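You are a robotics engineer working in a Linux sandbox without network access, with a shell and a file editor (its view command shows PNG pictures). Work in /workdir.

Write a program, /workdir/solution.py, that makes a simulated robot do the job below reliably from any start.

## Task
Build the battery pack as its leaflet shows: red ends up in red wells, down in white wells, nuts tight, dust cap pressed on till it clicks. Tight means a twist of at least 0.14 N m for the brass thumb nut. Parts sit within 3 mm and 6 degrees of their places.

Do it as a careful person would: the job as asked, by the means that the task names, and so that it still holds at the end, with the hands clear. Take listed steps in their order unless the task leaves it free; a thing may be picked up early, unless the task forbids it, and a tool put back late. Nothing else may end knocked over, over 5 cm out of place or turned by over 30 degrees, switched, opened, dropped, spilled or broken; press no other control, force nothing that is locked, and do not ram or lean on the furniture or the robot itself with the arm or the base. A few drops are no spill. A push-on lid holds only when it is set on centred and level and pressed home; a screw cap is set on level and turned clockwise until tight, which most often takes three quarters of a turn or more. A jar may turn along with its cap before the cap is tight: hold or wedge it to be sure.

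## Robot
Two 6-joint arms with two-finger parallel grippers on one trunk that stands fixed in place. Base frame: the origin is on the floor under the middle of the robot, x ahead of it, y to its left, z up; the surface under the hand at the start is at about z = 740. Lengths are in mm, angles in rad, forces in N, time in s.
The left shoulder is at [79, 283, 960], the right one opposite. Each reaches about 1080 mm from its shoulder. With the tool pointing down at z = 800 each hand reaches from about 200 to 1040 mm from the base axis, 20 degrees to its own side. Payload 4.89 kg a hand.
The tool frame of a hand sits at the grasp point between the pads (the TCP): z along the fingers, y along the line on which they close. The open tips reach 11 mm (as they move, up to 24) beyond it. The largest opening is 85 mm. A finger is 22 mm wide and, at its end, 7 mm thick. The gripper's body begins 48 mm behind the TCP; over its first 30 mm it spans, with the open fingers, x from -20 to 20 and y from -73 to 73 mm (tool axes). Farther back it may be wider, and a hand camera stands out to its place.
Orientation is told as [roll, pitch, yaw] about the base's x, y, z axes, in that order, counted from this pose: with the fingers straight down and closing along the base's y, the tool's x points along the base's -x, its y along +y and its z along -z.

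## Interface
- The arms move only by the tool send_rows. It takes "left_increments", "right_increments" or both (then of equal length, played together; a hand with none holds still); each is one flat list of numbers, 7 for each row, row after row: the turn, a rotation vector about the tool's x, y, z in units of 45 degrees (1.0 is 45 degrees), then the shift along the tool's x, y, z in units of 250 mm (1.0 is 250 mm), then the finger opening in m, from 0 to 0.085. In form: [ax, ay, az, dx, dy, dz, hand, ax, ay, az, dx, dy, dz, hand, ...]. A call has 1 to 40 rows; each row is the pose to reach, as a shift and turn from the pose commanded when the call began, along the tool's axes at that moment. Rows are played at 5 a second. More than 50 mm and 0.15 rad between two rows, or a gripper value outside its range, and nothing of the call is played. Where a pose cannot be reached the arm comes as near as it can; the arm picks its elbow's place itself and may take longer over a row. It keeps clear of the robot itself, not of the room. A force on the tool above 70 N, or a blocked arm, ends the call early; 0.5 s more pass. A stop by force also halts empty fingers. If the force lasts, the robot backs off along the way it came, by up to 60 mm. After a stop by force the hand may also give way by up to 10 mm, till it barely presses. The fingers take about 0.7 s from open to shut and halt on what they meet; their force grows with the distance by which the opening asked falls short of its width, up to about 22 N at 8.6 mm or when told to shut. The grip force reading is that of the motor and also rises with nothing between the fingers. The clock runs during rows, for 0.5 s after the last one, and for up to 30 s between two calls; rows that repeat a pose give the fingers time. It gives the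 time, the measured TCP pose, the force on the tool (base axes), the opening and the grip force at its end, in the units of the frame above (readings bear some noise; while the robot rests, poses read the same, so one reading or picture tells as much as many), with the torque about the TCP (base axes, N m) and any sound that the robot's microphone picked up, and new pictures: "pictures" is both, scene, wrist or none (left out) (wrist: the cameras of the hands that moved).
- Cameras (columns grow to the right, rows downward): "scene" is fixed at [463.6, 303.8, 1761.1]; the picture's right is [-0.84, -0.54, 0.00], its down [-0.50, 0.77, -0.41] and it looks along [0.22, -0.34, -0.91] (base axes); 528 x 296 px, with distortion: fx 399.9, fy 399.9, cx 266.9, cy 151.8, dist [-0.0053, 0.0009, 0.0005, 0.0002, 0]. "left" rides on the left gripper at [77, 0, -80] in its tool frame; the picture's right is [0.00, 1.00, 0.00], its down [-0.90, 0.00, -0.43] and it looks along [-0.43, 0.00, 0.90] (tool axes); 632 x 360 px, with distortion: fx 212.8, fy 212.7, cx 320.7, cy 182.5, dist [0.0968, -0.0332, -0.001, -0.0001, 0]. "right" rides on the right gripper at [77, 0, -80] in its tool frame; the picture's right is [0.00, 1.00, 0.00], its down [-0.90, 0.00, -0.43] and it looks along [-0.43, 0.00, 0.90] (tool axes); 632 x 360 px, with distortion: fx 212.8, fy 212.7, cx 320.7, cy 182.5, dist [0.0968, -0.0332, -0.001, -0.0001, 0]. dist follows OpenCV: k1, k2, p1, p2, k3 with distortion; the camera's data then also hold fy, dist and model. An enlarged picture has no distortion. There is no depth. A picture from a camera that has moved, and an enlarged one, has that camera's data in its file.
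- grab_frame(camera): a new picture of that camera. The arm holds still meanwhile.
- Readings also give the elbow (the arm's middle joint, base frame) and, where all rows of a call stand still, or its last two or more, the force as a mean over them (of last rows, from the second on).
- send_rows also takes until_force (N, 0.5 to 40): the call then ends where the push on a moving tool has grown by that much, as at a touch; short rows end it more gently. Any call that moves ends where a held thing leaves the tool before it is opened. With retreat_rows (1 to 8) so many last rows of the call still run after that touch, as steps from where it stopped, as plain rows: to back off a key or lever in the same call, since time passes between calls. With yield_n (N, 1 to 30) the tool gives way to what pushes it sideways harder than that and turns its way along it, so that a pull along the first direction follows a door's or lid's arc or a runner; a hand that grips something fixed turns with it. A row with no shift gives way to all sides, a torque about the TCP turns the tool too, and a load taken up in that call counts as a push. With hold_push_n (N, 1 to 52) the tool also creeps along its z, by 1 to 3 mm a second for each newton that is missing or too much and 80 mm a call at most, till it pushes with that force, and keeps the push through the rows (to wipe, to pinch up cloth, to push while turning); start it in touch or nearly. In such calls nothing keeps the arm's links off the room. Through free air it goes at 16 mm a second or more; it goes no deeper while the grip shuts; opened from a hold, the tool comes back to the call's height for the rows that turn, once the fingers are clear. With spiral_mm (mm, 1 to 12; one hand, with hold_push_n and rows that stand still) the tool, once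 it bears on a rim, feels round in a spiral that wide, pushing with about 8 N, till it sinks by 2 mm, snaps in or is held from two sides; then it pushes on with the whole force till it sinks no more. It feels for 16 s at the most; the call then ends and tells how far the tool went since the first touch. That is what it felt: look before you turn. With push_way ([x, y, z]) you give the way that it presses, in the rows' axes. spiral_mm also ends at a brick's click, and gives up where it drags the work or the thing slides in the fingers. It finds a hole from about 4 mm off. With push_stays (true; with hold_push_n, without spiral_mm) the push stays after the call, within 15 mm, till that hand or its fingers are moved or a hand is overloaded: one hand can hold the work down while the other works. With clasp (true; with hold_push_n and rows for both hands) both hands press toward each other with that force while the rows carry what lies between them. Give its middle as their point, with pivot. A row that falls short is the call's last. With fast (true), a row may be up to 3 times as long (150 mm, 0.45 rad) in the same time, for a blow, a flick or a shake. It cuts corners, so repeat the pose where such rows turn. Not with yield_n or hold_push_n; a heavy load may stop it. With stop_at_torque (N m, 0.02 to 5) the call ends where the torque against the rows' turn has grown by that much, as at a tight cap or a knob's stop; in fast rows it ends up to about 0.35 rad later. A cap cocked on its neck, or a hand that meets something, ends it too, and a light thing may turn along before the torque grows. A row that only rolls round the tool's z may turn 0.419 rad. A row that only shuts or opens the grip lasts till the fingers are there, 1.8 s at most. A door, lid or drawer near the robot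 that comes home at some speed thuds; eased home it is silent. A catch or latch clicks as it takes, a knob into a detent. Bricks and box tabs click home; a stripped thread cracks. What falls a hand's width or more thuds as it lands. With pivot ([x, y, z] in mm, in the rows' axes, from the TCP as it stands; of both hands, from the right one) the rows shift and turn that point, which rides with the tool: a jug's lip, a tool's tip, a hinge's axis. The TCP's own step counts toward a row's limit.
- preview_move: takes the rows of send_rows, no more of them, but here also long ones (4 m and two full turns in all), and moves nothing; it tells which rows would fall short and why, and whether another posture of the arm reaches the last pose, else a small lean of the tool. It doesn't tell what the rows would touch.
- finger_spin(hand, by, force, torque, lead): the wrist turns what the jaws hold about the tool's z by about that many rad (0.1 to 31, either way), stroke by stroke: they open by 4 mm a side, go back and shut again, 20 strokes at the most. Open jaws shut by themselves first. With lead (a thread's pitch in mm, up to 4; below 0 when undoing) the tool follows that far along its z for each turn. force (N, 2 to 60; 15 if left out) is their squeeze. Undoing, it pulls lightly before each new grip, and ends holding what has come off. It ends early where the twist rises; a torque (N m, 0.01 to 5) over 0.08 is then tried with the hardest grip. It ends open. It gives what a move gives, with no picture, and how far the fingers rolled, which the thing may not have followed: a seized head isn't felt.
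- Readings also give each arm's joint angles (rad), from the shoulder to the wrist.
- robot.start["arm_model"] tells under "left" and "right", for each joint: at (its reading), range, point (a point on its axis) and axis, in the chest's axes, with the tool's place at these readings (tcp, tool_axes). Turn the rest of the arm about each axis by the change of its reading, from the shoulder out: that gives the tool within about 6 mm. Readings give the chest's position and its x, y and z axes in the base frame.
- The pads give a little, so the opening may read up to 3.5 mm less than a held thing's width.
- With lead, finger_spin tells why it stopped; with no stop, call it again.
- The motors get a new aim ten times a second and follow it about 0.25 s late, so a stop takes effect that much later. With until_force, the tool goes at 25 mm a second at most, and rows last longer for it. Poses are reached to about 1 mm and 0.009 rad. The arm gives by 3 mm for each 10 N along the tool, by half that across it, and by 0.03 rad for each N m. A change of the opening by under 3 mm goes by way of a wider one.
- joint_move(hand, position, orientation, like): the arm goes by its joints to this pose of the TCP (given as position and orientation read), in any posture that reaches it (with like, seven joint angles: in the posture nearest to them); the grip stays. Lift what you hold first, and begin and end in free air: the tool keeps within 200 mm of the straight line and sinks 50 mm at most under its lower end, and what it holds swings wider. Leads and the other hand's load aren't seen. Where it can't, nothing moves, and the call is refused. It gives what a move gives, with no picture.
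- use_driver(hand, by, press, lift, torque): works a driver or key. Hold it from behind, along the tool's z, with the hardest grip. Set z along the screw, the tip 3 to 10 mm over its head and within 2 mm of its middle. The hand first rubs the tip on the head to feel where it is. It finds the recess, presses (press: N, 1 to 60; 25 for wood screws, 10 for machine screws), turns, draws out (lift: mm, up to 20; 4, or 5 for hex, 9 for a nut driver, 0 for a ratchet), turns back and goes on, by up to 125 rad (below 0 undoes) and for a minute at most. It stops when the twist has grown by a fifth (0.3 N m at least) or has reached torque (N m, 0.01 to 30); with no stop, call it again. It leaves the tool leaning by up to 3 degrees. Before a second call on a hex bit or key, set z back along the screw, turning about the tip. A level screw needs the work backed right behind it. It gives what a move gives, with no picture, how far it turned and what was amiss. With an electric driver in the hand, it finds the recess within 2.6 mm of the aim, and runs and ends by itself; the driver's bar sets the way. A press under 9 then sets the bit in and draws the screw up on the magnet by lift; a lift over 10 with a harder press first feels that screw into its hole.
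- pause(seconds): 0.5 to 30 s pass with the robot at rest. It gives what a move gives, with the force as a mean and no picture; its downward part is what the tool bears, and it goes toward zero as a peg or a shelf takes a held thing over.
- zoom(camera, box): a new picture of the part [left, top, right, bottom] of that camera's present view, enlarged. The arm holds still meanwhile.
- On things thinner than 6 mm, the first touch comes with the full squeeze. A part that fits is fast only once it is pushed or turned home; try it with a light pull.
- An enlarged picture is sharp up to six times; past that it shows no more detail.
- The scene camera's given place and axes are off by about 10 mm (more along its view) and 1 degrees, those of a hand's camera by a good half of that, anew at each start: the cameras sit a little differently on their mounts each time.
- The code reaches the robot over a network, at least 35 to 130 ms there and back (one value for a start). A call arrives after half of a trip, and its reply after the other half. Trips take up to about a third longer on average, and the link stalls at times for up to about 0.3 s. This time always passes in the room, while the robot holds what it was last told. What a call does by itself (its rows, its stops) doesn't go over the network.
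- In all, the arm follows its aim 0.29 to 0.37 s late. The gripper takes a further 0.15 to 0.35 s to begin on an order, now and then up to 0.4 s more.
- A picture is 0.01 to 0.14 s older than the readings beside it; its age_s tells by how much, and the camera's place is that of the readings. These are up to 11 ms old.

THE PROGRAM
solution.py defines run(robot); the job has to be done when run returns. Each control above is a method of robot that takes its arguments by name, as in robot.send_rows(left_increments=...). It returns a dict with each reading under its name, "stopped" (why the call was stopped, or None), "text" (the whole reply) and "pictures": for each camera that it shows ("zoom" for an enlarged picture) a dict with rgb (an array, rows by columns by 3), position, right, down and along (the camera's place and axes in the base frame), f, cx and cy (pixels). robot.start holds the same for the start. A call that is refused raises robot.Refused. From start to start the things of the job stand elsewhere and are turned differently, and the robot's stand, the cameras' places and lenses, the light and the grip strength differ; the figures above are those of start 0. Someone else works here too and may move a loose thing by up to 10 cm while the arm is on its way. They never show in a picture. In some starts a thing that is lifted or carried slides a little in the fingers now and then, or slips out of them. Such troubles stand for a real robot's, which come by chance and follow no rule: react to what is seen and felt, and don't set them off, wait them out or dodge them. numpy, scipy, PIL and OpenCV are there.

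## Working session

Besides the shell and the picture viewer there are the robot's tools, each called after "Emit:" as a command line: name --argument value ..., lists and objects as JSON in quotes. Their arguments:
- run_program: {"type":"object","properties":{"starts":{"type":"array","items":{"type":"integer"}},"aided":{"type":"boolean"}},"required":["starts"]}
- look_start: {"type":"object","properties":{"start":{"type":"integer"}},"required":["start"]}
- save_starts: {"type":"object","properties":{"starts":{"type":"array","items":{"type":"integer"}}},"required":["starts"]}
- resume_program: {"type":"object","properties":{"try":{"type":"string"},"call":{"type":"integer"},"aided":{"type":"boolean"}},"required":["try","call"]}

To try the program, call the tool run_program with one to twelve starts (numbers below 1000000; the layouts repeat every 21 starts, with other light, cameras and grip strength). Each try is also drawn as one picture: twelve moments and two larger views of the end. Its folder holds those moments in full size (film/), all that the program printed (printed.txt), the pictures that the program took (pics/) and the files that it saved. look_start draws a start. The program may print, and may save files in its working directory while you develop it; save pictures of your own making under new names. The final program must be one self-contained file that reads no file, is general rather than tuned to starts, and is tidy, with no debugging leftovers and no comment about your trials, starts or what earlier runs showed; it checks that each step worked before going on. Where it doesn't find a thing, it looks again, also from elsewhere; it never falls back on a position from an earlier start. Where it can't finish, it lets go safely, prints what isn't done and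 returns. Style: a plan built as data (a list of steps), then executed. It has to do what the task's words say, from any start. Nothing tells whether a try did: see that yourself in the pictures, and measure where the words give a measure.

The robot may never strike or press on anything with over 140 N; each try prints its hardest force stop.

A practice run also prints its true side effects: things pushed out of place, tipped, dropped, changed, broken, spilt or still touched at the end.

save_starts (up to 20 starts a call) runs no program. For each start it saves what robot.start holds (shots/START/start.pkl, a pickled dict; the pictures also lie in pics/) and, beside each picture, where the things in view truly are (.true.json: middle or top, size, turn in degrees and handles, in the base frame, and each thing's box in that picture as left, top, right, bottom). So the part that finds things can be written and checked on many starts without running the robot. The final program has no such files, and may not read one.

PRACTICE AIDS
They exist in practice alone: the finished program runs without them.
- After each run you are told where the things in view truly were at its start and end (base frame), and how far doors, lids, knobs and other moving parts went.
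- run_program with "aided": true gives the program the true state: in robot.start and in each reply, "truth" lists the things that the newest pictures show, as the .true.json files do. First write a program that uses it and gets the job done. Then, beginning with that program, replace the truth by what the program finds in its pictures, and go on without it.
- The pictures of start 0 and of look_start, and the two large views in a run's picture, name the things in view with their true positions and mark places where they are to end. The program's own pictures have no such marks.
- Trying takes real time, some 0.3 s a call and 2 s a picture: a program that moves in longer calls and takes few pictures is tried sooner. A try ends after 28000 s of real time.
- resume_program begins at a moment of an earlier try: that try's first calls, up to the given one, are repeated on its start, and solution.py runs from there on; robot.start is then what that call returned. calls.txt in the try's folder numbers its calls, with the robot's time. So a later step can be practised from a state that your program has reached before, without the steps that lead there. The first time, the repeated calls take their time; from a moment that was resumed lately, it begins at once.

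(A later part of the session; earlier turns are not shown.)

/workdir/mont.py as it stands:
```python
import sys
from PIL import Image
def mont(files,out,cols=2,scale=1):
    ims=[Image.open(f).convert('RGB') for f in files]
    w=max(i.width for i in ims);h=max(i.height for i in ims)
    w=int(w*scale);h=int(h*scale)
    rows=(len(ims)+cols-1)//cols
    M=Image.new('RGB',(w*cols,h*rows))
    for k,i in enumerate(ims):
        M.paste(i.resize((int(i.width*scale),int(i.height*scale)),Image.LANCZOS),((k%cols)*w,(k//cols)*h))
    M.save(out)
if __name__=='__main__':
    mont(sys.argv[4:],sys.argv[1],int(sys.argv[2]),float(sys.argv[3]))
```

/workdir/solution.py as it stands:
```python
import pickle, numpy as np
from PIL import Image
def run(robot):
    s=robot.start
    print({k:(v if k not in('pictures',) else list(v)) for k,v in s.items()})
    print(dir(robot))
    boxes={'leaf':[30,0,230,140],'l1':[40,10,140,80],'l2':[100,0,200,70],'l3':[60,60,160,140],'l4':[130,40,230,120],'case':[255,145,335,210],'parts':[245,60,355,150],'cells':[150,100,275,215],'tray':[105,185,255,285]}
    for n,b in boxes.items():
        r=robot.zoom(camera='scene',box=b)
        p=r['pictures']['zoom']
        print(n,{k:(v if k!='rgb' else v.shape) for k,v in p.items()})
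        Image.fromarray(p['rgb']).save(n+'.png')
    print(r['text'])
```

View /workdir/v/a.png

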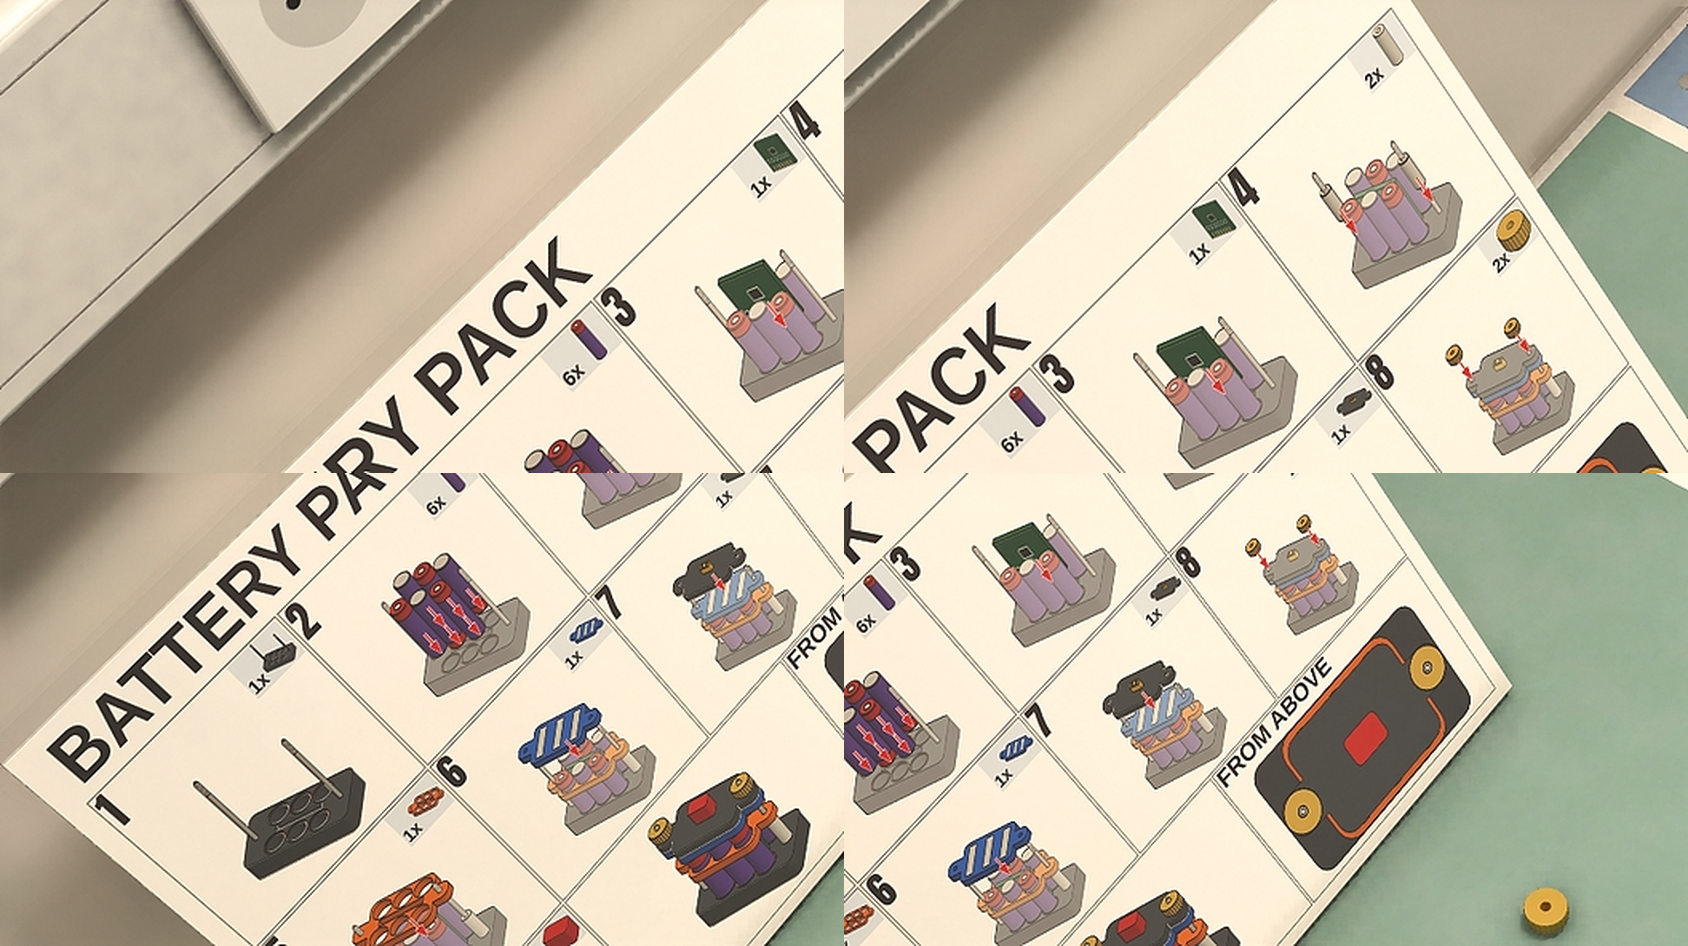

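View /workdir/v/b.png

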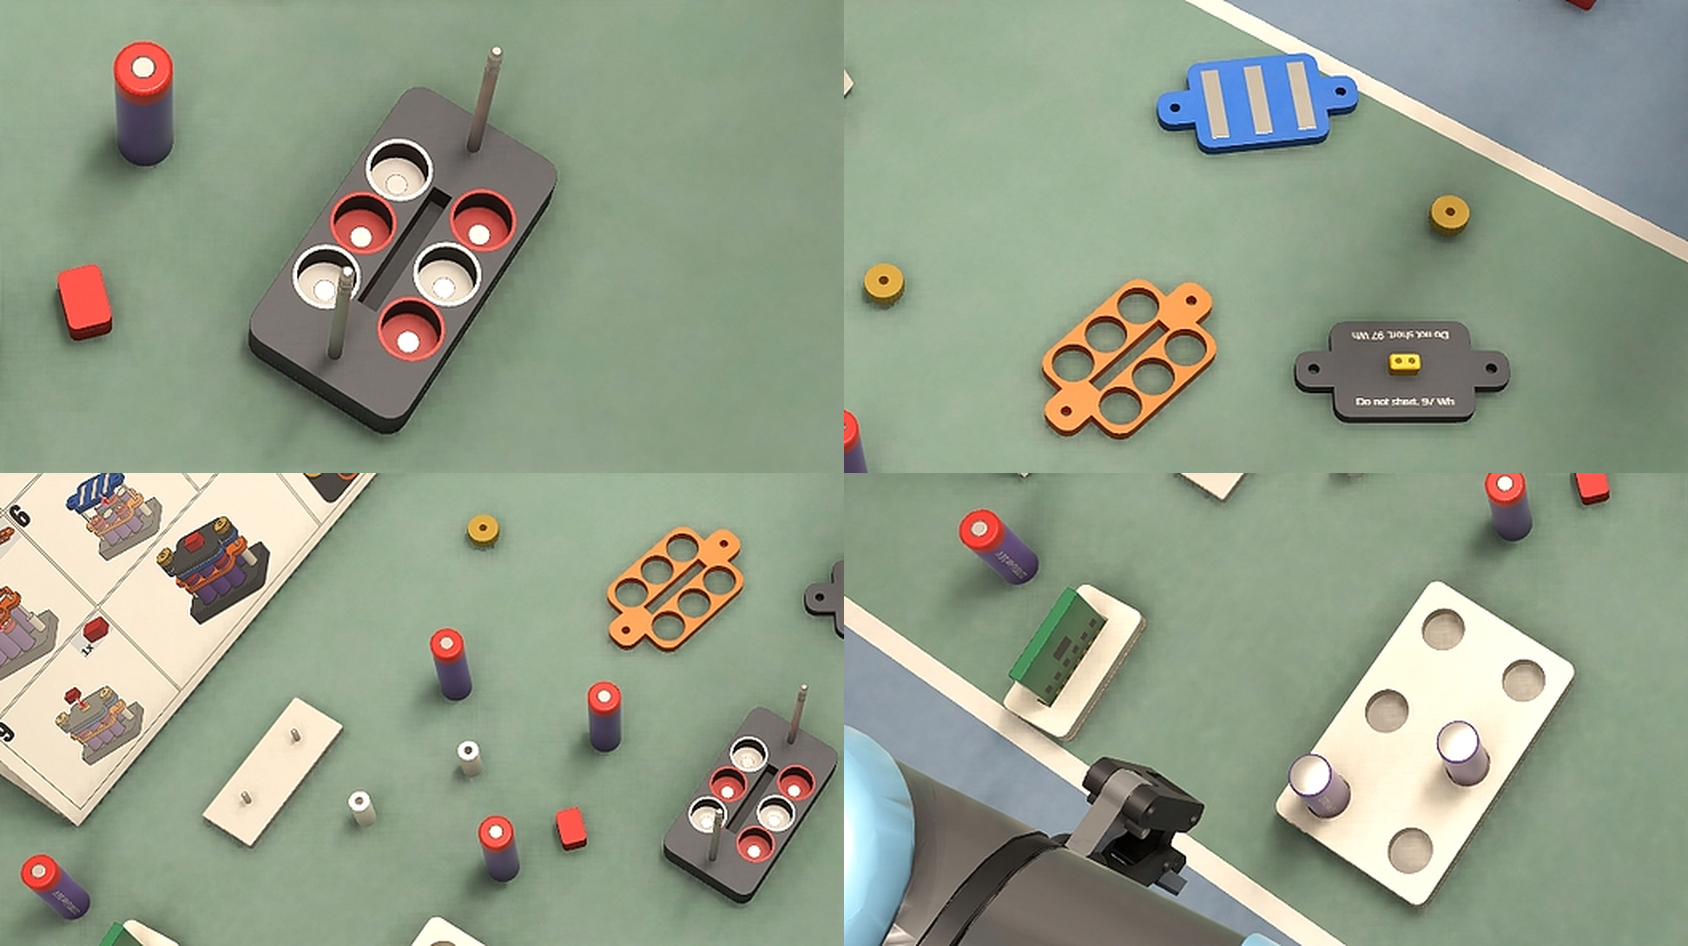

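View /workdir/runs/001_start0/film.png

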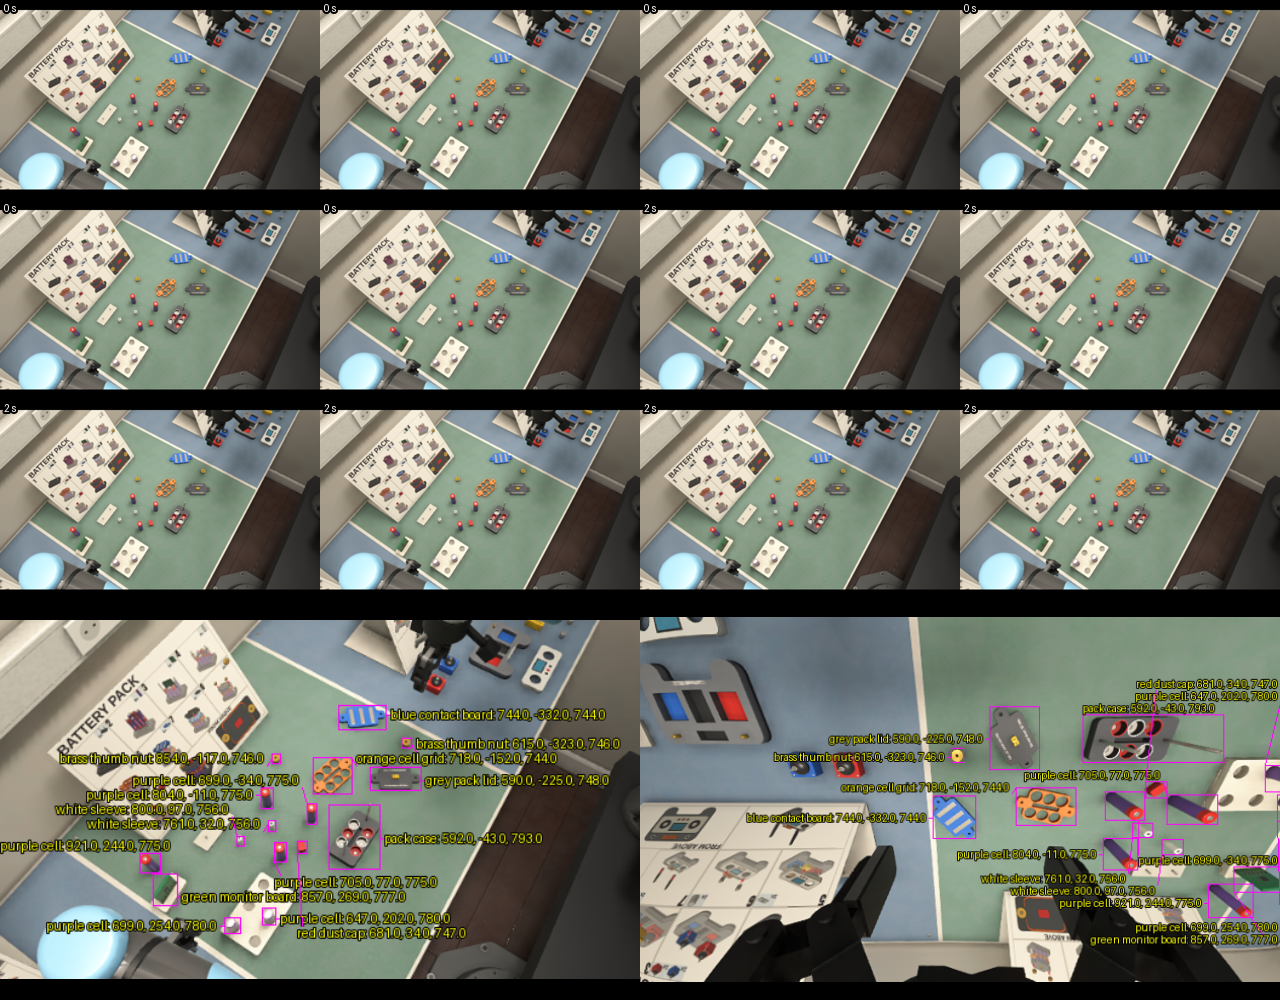

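```bash
cd /workdir; python3 - <<'EOF'
import pickle,json
from PIL import Image
for s in range(10):
    d=pickle.load(open(f'shots/{s}/start.pkl','rb'))
    print('---',s,d['left_position'],d['right_position'],d['chest position'],d['chest axes'][0],d['left_orientation'],d['right_orientation'], d['pictures']['scene']['position'],d['pictures']['scene']['along'],d['pictures']['scene']['rgb'].shape,d['pictures']['scene']['f'],d['pictures']['left']['rgb'].shape,d['pictures']['left']['f'])
    T={}
    for c in ['scene','left','right']:
        for t in json.load(open(f'shots/{s}/pics/000_{c}.true.json'))['things']:
            T[(t['name'],tuple(t['centre']))]=t
    for k,t in sorted(T.items()): print('   ',t['name'],t['centre'],t['size'],t['yaw'],t['tilt'],t['foot_top_z'])
EOF
python3 mont.py v/a.png 3 1.2 shots/{1,2,3,4,5,6,7,8,9}/pics/000_scene.png
```

```text
--- 0 [674.3, 371.4, 1023.3] [606.3, -303.0, 1043.2] [-0.0, -0.1, 959.9] [1.0, -0.0002, 0.0] [0.0, 0.0, 0.0] [0.0, 0.0, 0.0] [ 463.6  303.8 1761.1] [ 0.221  -0.3406 -0.9139] (296, 528, 3) 399.9 (360, 632, 3) 212.8
    blue contact board [744.0, -332.0, 744.0] [116.0, 58.0, 8.0] 40.0 0 [740.0, 748.0]
    brass thumb nut [615.0, -323.0, 746.0] [22.0, 22.0, 12.0] 56.0 0 [740.0, 752.0]
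    brass thumb nut [854.0, -117.0, 746.0] [22.0, 22.0, 12.0] 68.0 0 [740.0, 752.0]
    green monitor board [857.0, 269.0, 777.0] [52.0, 7.0, 64.0] -85.0 0 [745.0, 809.0]
    grey pack lid [590.0, -225.0, 748.0] [116.0, 58.0, 17.0] 33.0 0 [740.0, 757.0]
    orange cell grid [718.0, -152.0, 744.0] [116.0, 65.0, 8.0] -103.0 0 [740.0, 748.0]
    pack case [592.0, -43.0, 793.0] [118.0, 66.0, 107.0] -91.0 0 [740.0, 847.0]
    purple cell [647.0, 202.0, 780.0] [21.0, 21.0, 70.0] -40.0 180 [745.0, 815.0]
    purple cell [699.0, -34.0, 775.0] [21.0, 21.0, 70.0] 39.0 0 [740.0, 810.0]
    purple cell [699.0, 254.0, 780.0] [21.0, 21.0, 70.0] 60.0 180 [745.0, 815.0]
    purple cell [705.0, 77.0, 775.0] [21.0, 21.0, 70.0] 111.0 0 [740.0, 810.0]
    purple cell [804.0, -11.0, 775.0] [21.0, 21.0, 70.0] 31.0 0 [740.0, 810.0]
    purple cell [921.0, 244.0, 775.0] [21.0, 21.0, 70.0] -111.0 0 [740.0, 810.0]
    red dust cap [681.0, 34.0, 747.0] [23.0, 16.0, 14.0] 137.0 0 [740.0, 754.0]
    white sleeve [761.0, 32.0, 756.0] [13.0, 13.0, 32.0] 12.0 0 [740.0, 772.0]
    white sleeve [800.0, 97.0, 756.0] [13.0, 13.0, 32.0] -84.0 0 [740.0, 772.0]
--- 1 [498.2, 257.0, 1115.9] [543.3, -248.1, 1052.2] [0.1, 0.0, 960.2] [1.0, -0.0002, 0.0] [0.0, 0.0, 0.0] [0.0, 0.0, 0.0] [ 587.7 -701.3 1503.8] [ 0.1888  0.673  -0.7152] (296, 528, 3) 324.8 (360, 632, 3) 212.8
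    blue contact board [626.0, -18.0, 744.0] [116.0, 58.0, 8.0] 176.0 0 [740.0, 748.0]
    brass thumb nut [624.0, -316.0, 746.0] [22.0, 22.0, 12.0] -166.0 0 [740.0, 752.0]
    brass thumb nut [778.0, -391.0, 746.0] [22.0, 22.0, 12.0] 64.0 0 [740.0, 752.0]
    green monitor board [851.0, 251.0, 777.0] [52.0, 7.0, 64.0] -101.0 0 [745.0, 809.0]
    grey pack lid [822.0, -145.0, 748.0] [116.0, 58.0, 17.0] -159.0 0 [740.0, 757.0]
    orange cell grid [658.0, -210.0, 744.0] [116.0, 65.0, 8.0] -22.0 0 [740.0, 748.0]
    pack case [807.0, -30.0, 793.0] [118.0, 66.0, 107.0] 14.0 0 [740.0, 847.0]
    purple cell [617.0, 248.0, 775.0] [21.0, 21.0, 70.0] 127.0 0 [740.0, 810.0]
    purple cell [631.0, 98.0, 775.0] [21.0, 21.0, 70.0] 0.0 0 [740.0, 810.0]
    purple cell [686.0, 211.0, 780.0] [21.0, 21.0, 70.0] -41.0 180 [745.0, 815.0]
    purple cell [731.0, 71.0, 775.0] [21.0, 21.0, 70.0] 57.0 0 [740.0, 810.0]
    purple cell [739.0, 262.0, 780.0] [21.0, 21.0, 70.0] 59.0 180 [745.0, 815.0]
    purple cell [804.0, 59.0, 775.0] [21.0, 21.0, 70.0] 38.0 0 [740.0, 810.0]
    red dust cap [824.0, -328.0, 747.0] [23.0, 16.0, 14.0] -62.0 0 [740.0, 754.0]
    white sleeve [678.0, 91.0, 756.0] [13.0, 13.0, 32.0] 20.0 0 [740.0, 772.0]
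    white sleeve [791.0, 291.0, 756.0] [13.0, 13.0, 32.0] -146.0 0 [740.0, 772.0]
--- 2 [528.3, 187.9, 1091.0] [519.8, -210.3, 1080.6] [0.1, 0.1, 960.0] [1.0, -0.0002, 0.0] [0.0, 0.0, 0.0] [0.0, 0.0, 0.0] [ 536.3  541.6 1600.2] [ 0.3157 -0.5287 -0.7879] (296, 528, 3) 381.2 (360, 632, 3) 212.8
    blue contact board [807.0, -195.0, 744.0] [116.0, 58.0, 8.0] -110.0 0 [740.0, 748.0]
    brass thumb nut [584.0, -157.0, 746.0] [22.0, 22.0, 12.0] -178.0 0 [740.0, 752.0]
    brass thumb nut [933.0, -306.0, 746.0] [22.0, 22.0, 12.0] 169.0 0 [740.0, 752.0]
    green monitor board [842.0, 236.0, 777.0] [52.0, 7.0, 64.0] -84.0 0 [745.0, 809.0]
    grey pack lid [901.0, -161.0, 748.0] [116.0, 58.0, 17.0] -93.0 0 [740.0, 757.0]
    orange cell grid [649.0, -166.0, 744.0] [116.0, 65.0, 8.0] -89.0 0 [740.0, 748.0]
    pack case [637.0, -16.0, 793.0] [118.0, 66.0, 107.0] -170.0 0 [740.0, 847.0]
    purple cell [701.0, 212.0, 780.0] [21.0, 21.0, 70.0] -13.0 180 [745.0, 815.0]
    purple cell [723.0, 282.0, 780.0] [21.0, 21.0, 70.0] 87.0 180 [745.0, 815.0]
    purple cell [749.0, 61.0, 775.0] [21.0, 21.0, 70.0] -92.0 0 [740.0, 810.0]
    purple cell [823.0, -39.0, 775.0] [21.0, 21.0, 70.0] -93.0 0 [740.0, 810.0]
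    purple cell [846.0, 313.0, 775.0] [21.0, 21.0, 70.0] -142.0 0 [740.0, 810.0]
    purple cell [963.0, 249.0, 775.0] [21.0, 21.0, 70.0] 121.0 0 [740.0, 810.0]
    red dust cap [672.0, -364.0, 747.0] [23.0, 16.0, 14.0] -94.0 0 [740.0, 754.0]
    white sleeve [626.0, 50.0, 756.0] [13.0, 13.0, 32.0] 89.0 0 [740.0, 772.0]
    white sleeve [802.0, 3.0, 756.0] [13.0, 13.0, 32.0] -20.0 0 [740.0, 772.0]
--- 3 [525.5, 195.0, 1097.8] [658.3, -319.6, 1096.0] [0.1, 0.1, 960.2] [1.0, -0.0002, 0.0] [0.0, 0.0, 0.0] [0.0, 0.0, 0.0] [  65.8 -679.6 1428. ] [ 0.5709  0.5867 -0.5744] (296, 528, 3) 399.9 (360, 632, 3) 212.8
    blue contact board [737.0, -90.0, 744.0] [116.0, 58.0, 8.0] -171.0 0 [740.0, 748.0]
    brass thumb nut [591.0, -242.0, 746.0] [22.0, 22.0, 12.0] 88.0 0 [740.0, 752.0]
    brass thumb nut [786.0, -288.0, 746.0] [22.0, 22.0, 12.0] -161.0 0 [740.0, 752.0]
    green monitor board [720.0, 316.0, 777.0] [52.0, 7.0, 64.0] -92.0 0 [745.0, 809.0]
    grey pack lid [909.0, -261.0, 748.0] [116.0, 58.0, 17.0] 95.0 0 [740.0, 757.0]
    orange cell grid [537.0, -92.0, 744.0] [116.0, 65.0, 8.0] -93.0 0 [740.0, 748.0]
    pack case [655.0, 44.0, 793.0] [118.0, 66.0, 107.0] -87.0 0 [740.0, 847.0]
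    purple cell [482.0, 293.0, 775.0] [21.0, 21.0, 70.0] -97.0 0 [740.0, 810.0]
    purple cell [565.0, 21.0, 775.0] [21.0, 21.0, 70.0] 90.0 0 [740.0, 810.0]
    purple cell [596.0, 239.0, 780.0] [21.0, 21.0, 70.0] -39.0 180 [745.0, 815.0]
    purple cell [636.0, -62.0, 775.0] [21.0, 21.0, 70.0] 105.0 0 [740.0, 810.0]
    purple cell [647.0, 292.0, 780.0] [21.0, 21.0, 70.0] 61.0 180 [745.0, 815.0]
    purple cell [763.0, 59.0, 775.0] [21.0, 21.0, 70.0] -66.0 0 [740.0, 810.0]
    red dust cap [579.0, -320.0, 747.0] [23.0, 16.0, 14.0] 132.0 0 [740.0, 754.0]
    white sleeve [423.0, 221.0, 756.0] [13.0, 13.0, 32.0] -110.0 0 [740.0, 772.0]
    white sleeve [769.0, 234.0, 756.0] [13.0, 13.0, 32.0] 38.0 0 [740.0, 772.0]
--- 4 [547.1, 239.4, 1024.6] [514.4, -222.9, 1110.4] [-0.0, -0.0, 959.9] [1.0, -0.0002, 0.0] [0.0, 0.0, 0.0] [0.002, 0.0, 0.0] [ 178.   720.7 1375.4] [ 0.4761 -0.6684 -0.5715] (296, 528, 3) 399.9 (360, 632, 3) 212.8
    blue contact board [716.0, -146.0, 744.0] [116.0, 58.0, 8.0] -122.0 0 [740.0, 748.0]
    brass thumb nut [512.0, -60.0, 746.0] [22.0, 22.0, 12.0] 89.0 0 [740.0, 752.0]
    brass thumb nut [634.0, 173.0, 746.0] [22.0, 22.0, 12.0] 105.0 0 [740.0, 752.0]
    green monitor board [745.0, 375.0, 777.0] [52.0, 7.0, 64.0] -91.0 0 [745.0, 809.0]
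    grey pack lid [855.0, -215.0, 748.0] [116.0, 58.0, 17.0] -137.0 0 [740.0, 757.0]
    orange cell grid [477.0, -153.0, 744.0] [116.0, 65.0, 8.0] -142.0 0 [740.0, 748.0]
    pack case [718.0, 31.0, 793.0] [118.0, 66.0, 107.0] 1.0 0 [740.0, 847.0]
    purple cell [534.0, 288.0, 780.0] [21.0, 21.0, 70.0] -23.0 180 [745.0, 815.0]
    purple cell [569.0, 353.0, 780.0] [21.0, 21.0, 70.0] 77.0 180 [745.0, 815.0]
    purple cell [604.0, -20.0, 775.0] [21.0, 21.0, 70.0] -120.0 0 [740.0, 810.0]
    purple cell [707.0, 112.0, 775.0] [21.0, 21.0, 70.0] -105.0 0 [740.0, 810.0]
    purple cell [729.0, 225.0, 775.0] [21.0, 21.0, 70.0] 43.0 0 [740.0, 810.0]
    purple cell [765.0, 128.0, 775.0] [21.0, 21.0, 70.0] 86.0 0 [740.0, 810.0]
    red dust cap [637.0, -268.0, 747.0] [23.0, 16.0, 14.0] 171.0 0 [740.0, 754.0]
    white sleeve [504.0, 121.0, 756.0] [13.0, 13.0, 32.0] 96.0 0 [740.0, 772.0]
    white sleeve [692.0, -41.0, 756.0] [13.0, 13.0, 32.0] 114.0 0 [740.0, 772.0]
--- 5 [583.4, 124.1, 1072.1] [618.0, -420.8, 1084.6] [-0.0, 0.2, 960.0] [1.0, 0.0, 0.0] [0.0, 0.0, 0.0] [0.0, 0.0, 0.0] [ 460.2 -184.3 1797.2] [ 0.1957  0.0448 -0.9796] (296, 528, 3) 348.3 (360, 632, 3) 212.8
    blue contact board [676.0, -210.0, 744.0] [116.0, 58.0, 8.0] -105.0 0 [740.0, 748.0]
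    brass thumb nut [820.0, -41.0, 746.0] [22.0, 22.0, 12.0] -110.0 0 [740.0, 752.0]
    brass thumb nut [874.0, -343.0, 746.0] [22.0, 22.0, 12.0] 91.0 0 [740.0, 752.0]
    green monitor board [849.0, 194.0, 777.0] [52.0, 7.0, 64.0] -97.0 0 [745.0, 809.0]
    grey pack lid [829.0, -220.0, 748.0] [116.0, 58.0, 17.0] -87.0 0 [740.0, 757.0]
    orange cell grid [688.0, -430.0, 744.0] [116.0, 65.0, 8.0] -113.0 0 [740.0, 748.0]
    pack case [704.0, -35.0, 793.0] [118.0, 66.0, 107.0] -125.0 0 [740.0, 847.0]
    purple cell [538.0, -12.0, 775.0] [21.0, 21.0, 70.0] -18.0 0 [740.0, 810.0]
    purple cell [555.0, 164.0, 780.0] [21.0, 21.0, 70.0] -65.0 180 [745.0, 815.0]
    purple cell [583.0, -77.0, 775.0] [21.0, 21.0, 70.0] -43.0 0 [740.0, 810.0]
    purple cell [614.0, 14.0, 775.0] [21.0, 21.0, 70.0] -102.0 0 [740.0, 810.0]
    purple cell [624.0, 189.0, 780.0] [21.0, 21.0, 70.0] 35.0 180 [745.0, 815.0]
    purple cell [756.0, 142.0, 775.0] [21.0, 21.0, 70.0] -6.0 0 [740.0, 810.0]
    red dust cap [481.0, -385.0, 747.0] [23.0, 16.0, 14.0] 10.0 0 [740.0, 754.0]
    white sleeve [683.0, 74.0, 756.0] [13.0, 13.0, 32.0] 52.0 0 [740.0, 772.0]
    white sleeve [702.0, 236.0, 756.0] [13.0, 13.0, 32.0] -96.0 0 [740.0, 772.0]
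--- 6 [521.6, 204.9, 1034.6] [631.3, -242.5, 1110.4] [-0.0, -0.0, 960.1] [1.0, -0.0002, 0.0] [0.0, 0.0, 0.0] [0.0, 0.0, 0.0] [ 459.3  649.4 1567.6] [ 0.1103 -0.6974 -0.7082] (296, 528, 3) 339.6 (360, 632, 3) 212.8
    blue contact board [659.0, -367.0, 744.0] [116.0, 58.0, 8.0] -83.0 0 [740.0, 748.0]
    brass thumb nut [592.0, -257.0, 746.0] [22.0, 22.0, 12.0] -177.0 0 [740.0, 752.0]
    brass thumb nut [779.0, -275.0, 746.0] [22.0, 22.0, 12.0] -53.0 0 [740.0, 752.0]
    green monitor board [895.0, 266.0, 777.0] [52.0, 7.0, 64.0] -70.0 0 [745.0, 809.0]
    grey pack lid [811.0, -367.0, 748.0] [116.0, 58.0, 17.0] -153.0 0 [740.0, 757.0]
    orange cell grid [710.0, -151.0, 744.0] [116.0, 65.0, 8.0] 111.0 0 [740.0, 748.0]
    pack case [705.0, 33.0, 793.0] [118.0, 66.0, 107.0] 143.0 0 [740.0, 847.0]
    purple cell [472.0, 149.0, 775.0] [21.0, 21.0, 70.0] 35.0 0 [740.0, 810.0]
    purple cell [604.0, 117.0, 775.0] [21.0, 21.0, 70.0] 122.0 0 [740.0, 810.0]
    purple cell [692.0, 200.0, 780.0] [21.0, 21.0, 70.0] -40.0 180 [745.0, 815.0]
    purple cell [744.0, 252.0, 780.0] [21.0, 21.0, 70.0] 60.0 180 [745.0, 815.0]
    purple cell [762.0, 307.0, 775.0] [21.0, 21.0, 70.0] 20.0 0 [740.0, 810.0]
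    purple cell [829.0, -27.0, 775.0] [21.0, 21.0, 70.0] -102.0 0 [740.0, 810.0]
    red dust cap [589.0, -66.0, 747.0] [23.0, 16.0, 14.0] -5.0 0 [740.0, 754.0]
    white sleeve [567.0, 254.0, 756.0] [13.0, 13.0, 32.0] -119.0 0 [740.0, 772.0]
    white sleeve [845.0, -153.0, 756.0] [13.0, 13.0, 32.0] -93.0 0 [740.0, 772.0]
--- 7 [654.5, 307.5, 1037.5] [498.6, -256.1, 1103.9] [0.1, 0.1, 960.1] [1.0, -0.0002, 0.0] [0.0, 0.0, 0.0] [0.0, 0.0, 0.0] [ 197.4  335.2 1679.4] [ 0.4549 -0.3257 -0.8289] (296, 528, 3) 387.2 (360, 632, 3) 212.8
    blue contact board [769.0, -396.0, 744.0] [116.0, 58.0, 8.0] -5.0 0 [740.0, 748.0]
    brass thumb nut [610.0, -141.0, 746.0] [22.0, 22.0, 12.0] 118.0 0 [740.0, 752.0]
    brass thumb nut [699.0, -73.0, 746.0] [22.0, 22.0, 12.0] 29.0 0 [740.0, 752.0]
    green monitor board [832.0, 208.0, 777.0] [52.0, 7.0, 64.0] -69.0 0 [745.0, 809.0]
    grey pack lid [746.0, -213.0, 748.0] [116.0, 58.0, 17.0] 132.0 0 [740.0, 757.0]
    orange cell grid [567.0, -311.0, 744.0] [116.0, 65.0, 8.0] 76.0 0 [740.0, 748.0]
    pack case [467.0, 54.0, 793.0] [118.0, 66.0, 107.0] -65.0 0 [740.0, 847.0]
    purple cell [533.0, -53.0, 775.0] [21.0, 21.0, 70.0] 21.0 0 [740.0, 810.0]
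    purple cell [637.0, 101.0, 780.0] [21.0, 21.0, 70.0] -39.0 180 [745.0, 815.0]
    purple cell [687.0, 264.0, 775.0] [21.0, 21.0, 70.0] -65.0 0 [740.0, 810.0]
    purple cell [688.0, 154.0, 780.0] [21.0, 21.0, 70.0] 61.0 180 [745.0, 815.0]
    purple cell [763.0, 51.0, 775.0] [21.0, 21.0, 70.0] -15.0 0 [740.0, 810.0]
    purple cell [778.0, -104.0, 775.0] [21.0, 21.0, 70.0] -40.0 0 [740.0, 810.0]
    red dust cap [842.0, -60.0, 747.0] [23.0, 16.0, 14.0] 168.0 0 [740.0, 754.0]
    white sleeve [775.0, -50.0, 756.0] [13.0, 13.0, 32.0] 114.0 0 [740.0, 772.0]
    white sleeve [942.0, 217.0, 756.0] [13.0, 13.0, 32.0] -147.0 0 [740.0, 772.0]
--- 8 [635.7, 317.8, 1129.2] [600.0, -155.4, 1030.8] [-0.0, -0.0, 959.9] [1.0, -0.0002, 0.0] [0.0, 0.0, 0.0] [-0.001, 0.0, 0.0] [ 476.3  781.3 1447. ] [ 0.3552 -0.6845 -0.6367] (296, 528, 3) 399.9 (360, 632, 3) 212.8
    blue contact board [961.0, -46.0, 744.0] [116.0, 58.0, 8.0] 73.0 0 [740.0, 748.0]
    brass thumb nut [832.0, 0.0, 746.0] [22.0, 22.0, 12.0] 3.0 0 [740.0, 752.0]
    brass thumb nut [879.0, 59.0, 746.0] [22.0, 22.0, 12.0] 157.0 0 [740.0, 752.0]
    green monitor board [901.0, 392.0, 777.0] [52.0, 7.0, 64.0] -87.0 0 [745.0, 809.0]
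    grey pack lid [925.0, -297.0, 748.0] [116.0, 58.0, 17.0] -145.0 0 [740.0, 757.0]
    orange cell grid [791.0, -92.0, 744.0] [116.0, 65.0, 8.0] 128.0 0 [740.0, 748.0]
    pack case [696.0, 107.0, 793.0] [118.0, 66.0, 107.0] 16.0 0 [740.0, 847.0]
    purple cell [751.0, 317.0, 780.0] [21.0, 21.0, 70.0] -55.0 180 [745.0, 815.0]
    purple cell [815.0, 354.0, 780.0] [21.0, 21.0, 70.0] 45.0 180 [745.0, 815.0]
    purple cell [817.0, 113.0, 775.0] [21.0, 21.0, 70.0] -167.0 0 [740.0, 810.0]
    purple cell [819.0, 164.0, 775.0] [21.0, 21.0, 70.0] -101.0 0 [740.0, 810.0]
    purple cell [926.0, 56.0, 775.0] [21.0, 21.0, 70.0] -146.0 0 [740.0, 810.0]
    purple cell [1041.0, 423.0, 775.0] [21.0, 21.0, 70.0] 123.0 0 [740.0, 810.0]
    red dust cap [885.0, -85.0, 747.0] [23.0, 16.0, 14.0] 9.0 0 [740.0, 754.0]
    white sleeve [825.0, 57.0, 756.0] [13.0, 13.0, 32.0] -164.0 0 [740.0, 772.0]
    white sleeve [904.0, 134.0, 756.0] [13.0, 13.0, 32.0] 180.0 0 [740.0, 772.0]
--- 9 [623.8, 183.6, 1092.8] [492.9, -352.9, 1029.0] [0.0, -0.0, 959.8] [1.0, 0.0, 0.0] [0.0, 0.0, 0.0] [0.0, 0.0, 0.0] [ 232.9    7.6 1787. ] [ 0.3493 -0.0792 -0.9337] (296, 528, 3) 399.9 (360, 632, 3) 212.8
    blue contact board [481.0, -189.0, 744.0] [116.0, 58.0, 8.0] 154.0 0 [740.0, 748.0]
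    brass thumb nut [593.0, -303.0, 746.0] [22.0, 22.0, 12.0] -179.0 0 [740.0, 752.0]
    brass thumb nut [720.0, -299.0, 746.0] [22.0, 22.0, 12.0] -11.0 0 [740.0, 752.0]
    green monitor board [731.0, 169.0, 777.0] [52.0, 7.0, 64.0] -97.0 0 [745.0, 809.0]
    grey pack lid [685.0, -208.0, 748.0] [116.0, 58.0, 17.0] -95.0 0 [740.0, 757.0]
    orange cell grid [666.0, -427.0, 744.0] [116.0, 65.0, 8.0] -88.0 0 [740.0, 748.0]
    pack case [531.0, -43.0, 793.0] [118.0, 66.0, 107.0] -112.0 0 [740.0, 847.0]
    purple cell [583.0, 144.0, 780.0] [21.0, 21.0, 70.0] -19.0 180 [745.0, 815.0]
    purple cell [613.0, 211.0, 780.0] [21.0, 21.0, 70.0] 81.0 180 [745.0, 815.0]
    purple cell [616.0, -130.0, 775.0] [21.0, 21.0, 70.0] -105.0 0 [740.0, 810.0]
    purple cell [637.0, -79.0, 775.0] [21.0, 21.0, 70.0] -28.0 0 [740.0, 810.0]
    purple cell [703.0, 273.0, 775.0] [21.0, 21.0, 70.0] -7.0 0 [740.0, 810.0]
    purple cell [751.0, -76.0, 775.0] [21.0, 21.0, 70.0] 19.0 0 [740.0, 810.0]
    red dust cap [661.0, -324.0, 747.0] [23.0, 16.0, 14.0] -22.0 0 [740.0, 754.0]
    white sleeve [740.0, 235.0, 756.0] [13.0, 13.0, 32.0] 33.0 0 [740.0, 772.0]
    white sleeve [832.0, 249.0, 756.0] [13.0, 13.0, 32.0] 135.0 0 [740.0, 772.0]
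```

View /workdir/v/a.png

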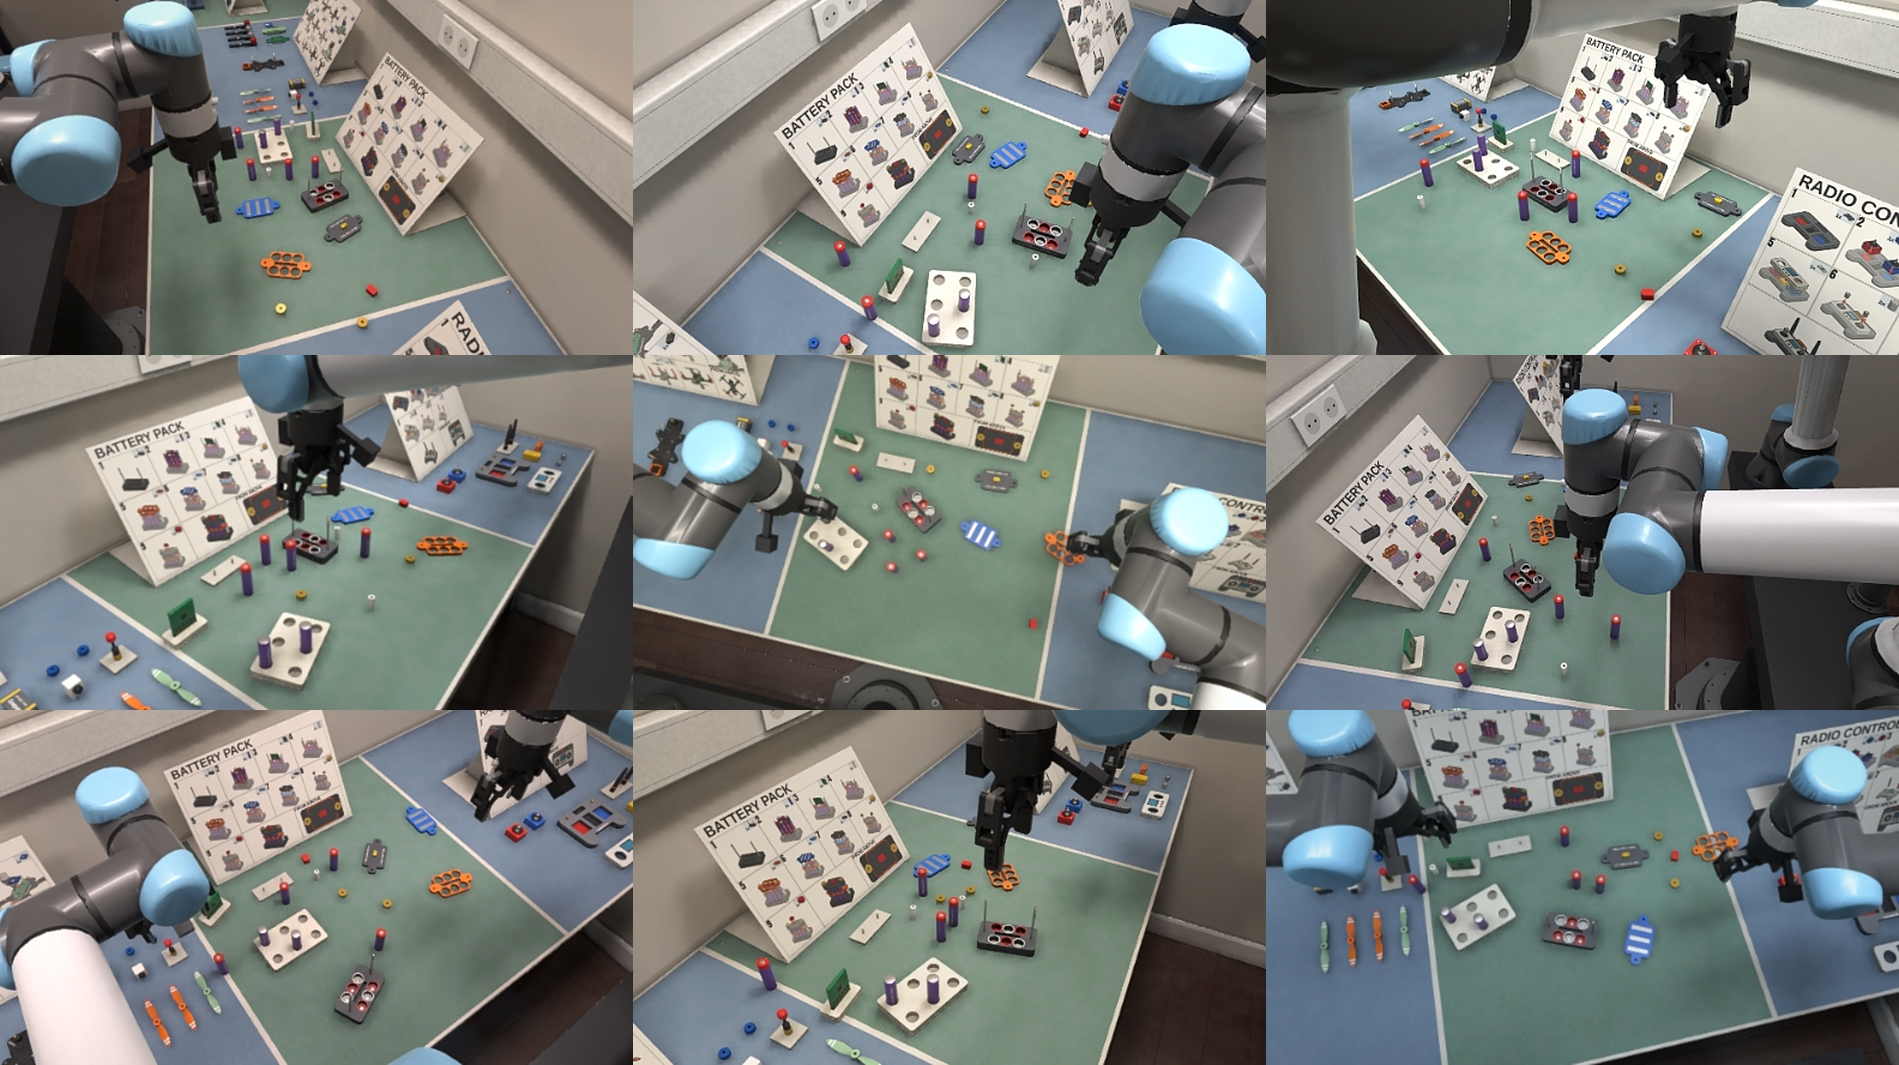

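```bash
cd /workdir; mkdir -p dev; cat > dev/explore1.py <<'EOF'
import pickle, time, numpy as np
from scipy.spatial.transform import Rotation as Rot
R0=np.diag([-1.,1.,-1.])
def rz(a): return Rot.from_rotvec([0,0,a]).as_matrix()
def ry(a): return Rot.from_rotvec([0,a,0]).as_matrix()
def rx(a): return Rot.from_rotvec([a,0,0]).as_matrix()
LOG=[]
class Arm:
    def __init__(s,robot,side):
        s.robot=robot;s.side=side;s.r=robot.start;s.grip=0.085
    @property
    def p(s): return np.array(s.r[s.side+'_position'],float)
    @property
    def R(s): return Rot.from_euler('xyz',s.r[s.side+'_orientation']).as_matrix()@R0
    def go(s,p,R,grip=None,step=45,hold=0,**kw):
        if grip is not None: s.grip=grip
        d=s.R.T@(np.array(p)-s.p); w=Rot.from_matrix(s.R.T@R).as_rotvec()
        n=int(max(1,np.ceil(np.linalg.norm(d)/step),np.ceil(np.linalg.norm(w)/0.14)))
        rows=[]
        for k in list(range(1,n+1))+[n]*hold:
            rows+=list(w*k/n/(np.pi/4))+list(d*k/n/250)+[s.grip]
        t=time.time()
        s.r=s.robot.send_rows(**{s.side+'_increments':[float(x) for x in rows]},pictures='none',**kw)
        print('go',n,'err',np.round(s.p-p,2),np.round(Rot.from_matrix(R@s.R.T).as_rotvec(),4),s.r['stopped'],s.r['time_s'],round(time.time()-t,2))
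    def zoom(s,name,pt,half):
        c=s.p+s.R@np.array([77,0,-80.]); A=s.R@np.array([[0,1,0],[-.9025,0,-.4308],[-.4308,0,.9025]]).T
        q=A.T@(np.array(pt)-c); x=q[:2]/q[2]; r2=x@x; x=x*(1+.0968*r2-.0332*r2*r2)
        u,v=x*212.8+[320.7,182.5]; h=half*212.8/q[2]; w=h*632/360
        box=[int(max(0,u-w)),int(max(0,v-h)),int(min(632,u+w)),int(min(360,v+h))]
        t=time.time()
        r=s.robot.zoom(camera=s.side,box=box)
        LOG.append(dict(name=name,side=s.side,p=s.p,R=s.R,pic=r['pictures']['zoom'],box=box,truth=r.get('truth')))
        print('zoom',name,box,list(r),round(time.time()-t,2))
    def wide(s,name):
        r=s.robot.grab_frame(camera=s.side)
        LOG.append(dict(name=name,side=s.side,p=s.p,R=s.R,pic=r['pictures'][s.side],truth=r.get('truth')))
def run(robot):
    a=Arm(robot,'right'); l=Arm(robot,'left')
    T={}
    for t in robot.start['truth']: T.setdefault(t['name'],[]).append(t)
    def view(arm,name,pt,yaw,h,back,half,tilt=0):
        R=rz(yaw)@ry(tilt)@R0
        cam=np.array(pt,float)+rz(yaw)@np.array([-back,0,h])
        arm.go(cam-R@np.array([77,0,-80.]),R,hold=2)
        arm.zoom(name,pt,half)
    c=T['pack case'][0]['centre'][:2]+[756]
    a.go([550,-150,1040],R0); a.wide('survey')
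    view(a,'case',c,0,210,0,50)
    print(a.r['text'])
    a.wide('casew')
    view(a,'case',c,0,210,110,70)
    view(a,'case',c,1.5,210,60,75)
    view(a,'case',c,0,280,60,70)
    view(a,'case',c,-1.5,210,60,75)
    view(a,'case',c,-0.7,210,150,75,-0.35)
    view(a,'case',c,0,230,-60,75,0.5)
    for n,z,half in [('orange cell grid',748,45),('blue contact board',748,45),('grey pack lid',748,45)]:
        t=T[n][0]; y=(np.radians(t['yaw'])+np.pi)%np.pi-np.pi/2
        view(a,n,t['centre'][:2]+[z],y,210,0,half)
        view(a,n,t['centre'][:2]+[z],y,210,150,half)
    view(a,'conn',t['centre'][:2]+[752],y,210,120,20)
    t=T['brass thumb nut'][1]
    view(a,'nut',t['centre'],0,130,0,20)
    view(a,'nut',t['centre'],0,130,100,20)
    a.go([550,-380,1040],R0)
    t=T['red dust cap'][0]
    view(l,'cap',t['centre'],0,210,0,20)
    view(l,'cap',t['centre'],0,210,130,20)
    t=T['white sleeve'][1]
    view(l,'sleeve',t['centre'],0,200,0,20)
    view(l,'sleeve',t['centre'],0,200,130,25)
    t=T['green monitor board'][0]
    view(l,'board',t['centre'],0,180,0,30)
    view(l,'board',t['centre'],0,180,150,40)
    view(l,'board',t['centre'],1.5,180,100,40)
    t=T['purple cell'][0]
    view(l,'cell',t['centre'],0,180,0,30)
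    view(l,'cell',t['centre'],0,180,130,40)
    t=T['purple cell'][1]
    view(l,'celld',t['centre'],0,180,0,30)
    view(l,'celld',t['centre'],0,180,130,40)
    view(l,'case',c,0,210,0,50)
    view(l,'case',c,-1.5,210,60,75)
    view(l,'case',c,0,210,110,70)
    l.go([600,150,1040],R0); l.wide('survey')
    l.go([600,250,1040],R0,grip=0.0,hold=4); l.wide('shut')
    l.zoom('shut',l.p,30)
    pickle.dump(LOG,open('log.pkl','wb'))
EOF
cp dev/explore1.py solution.py
```

```text
(no output)
```

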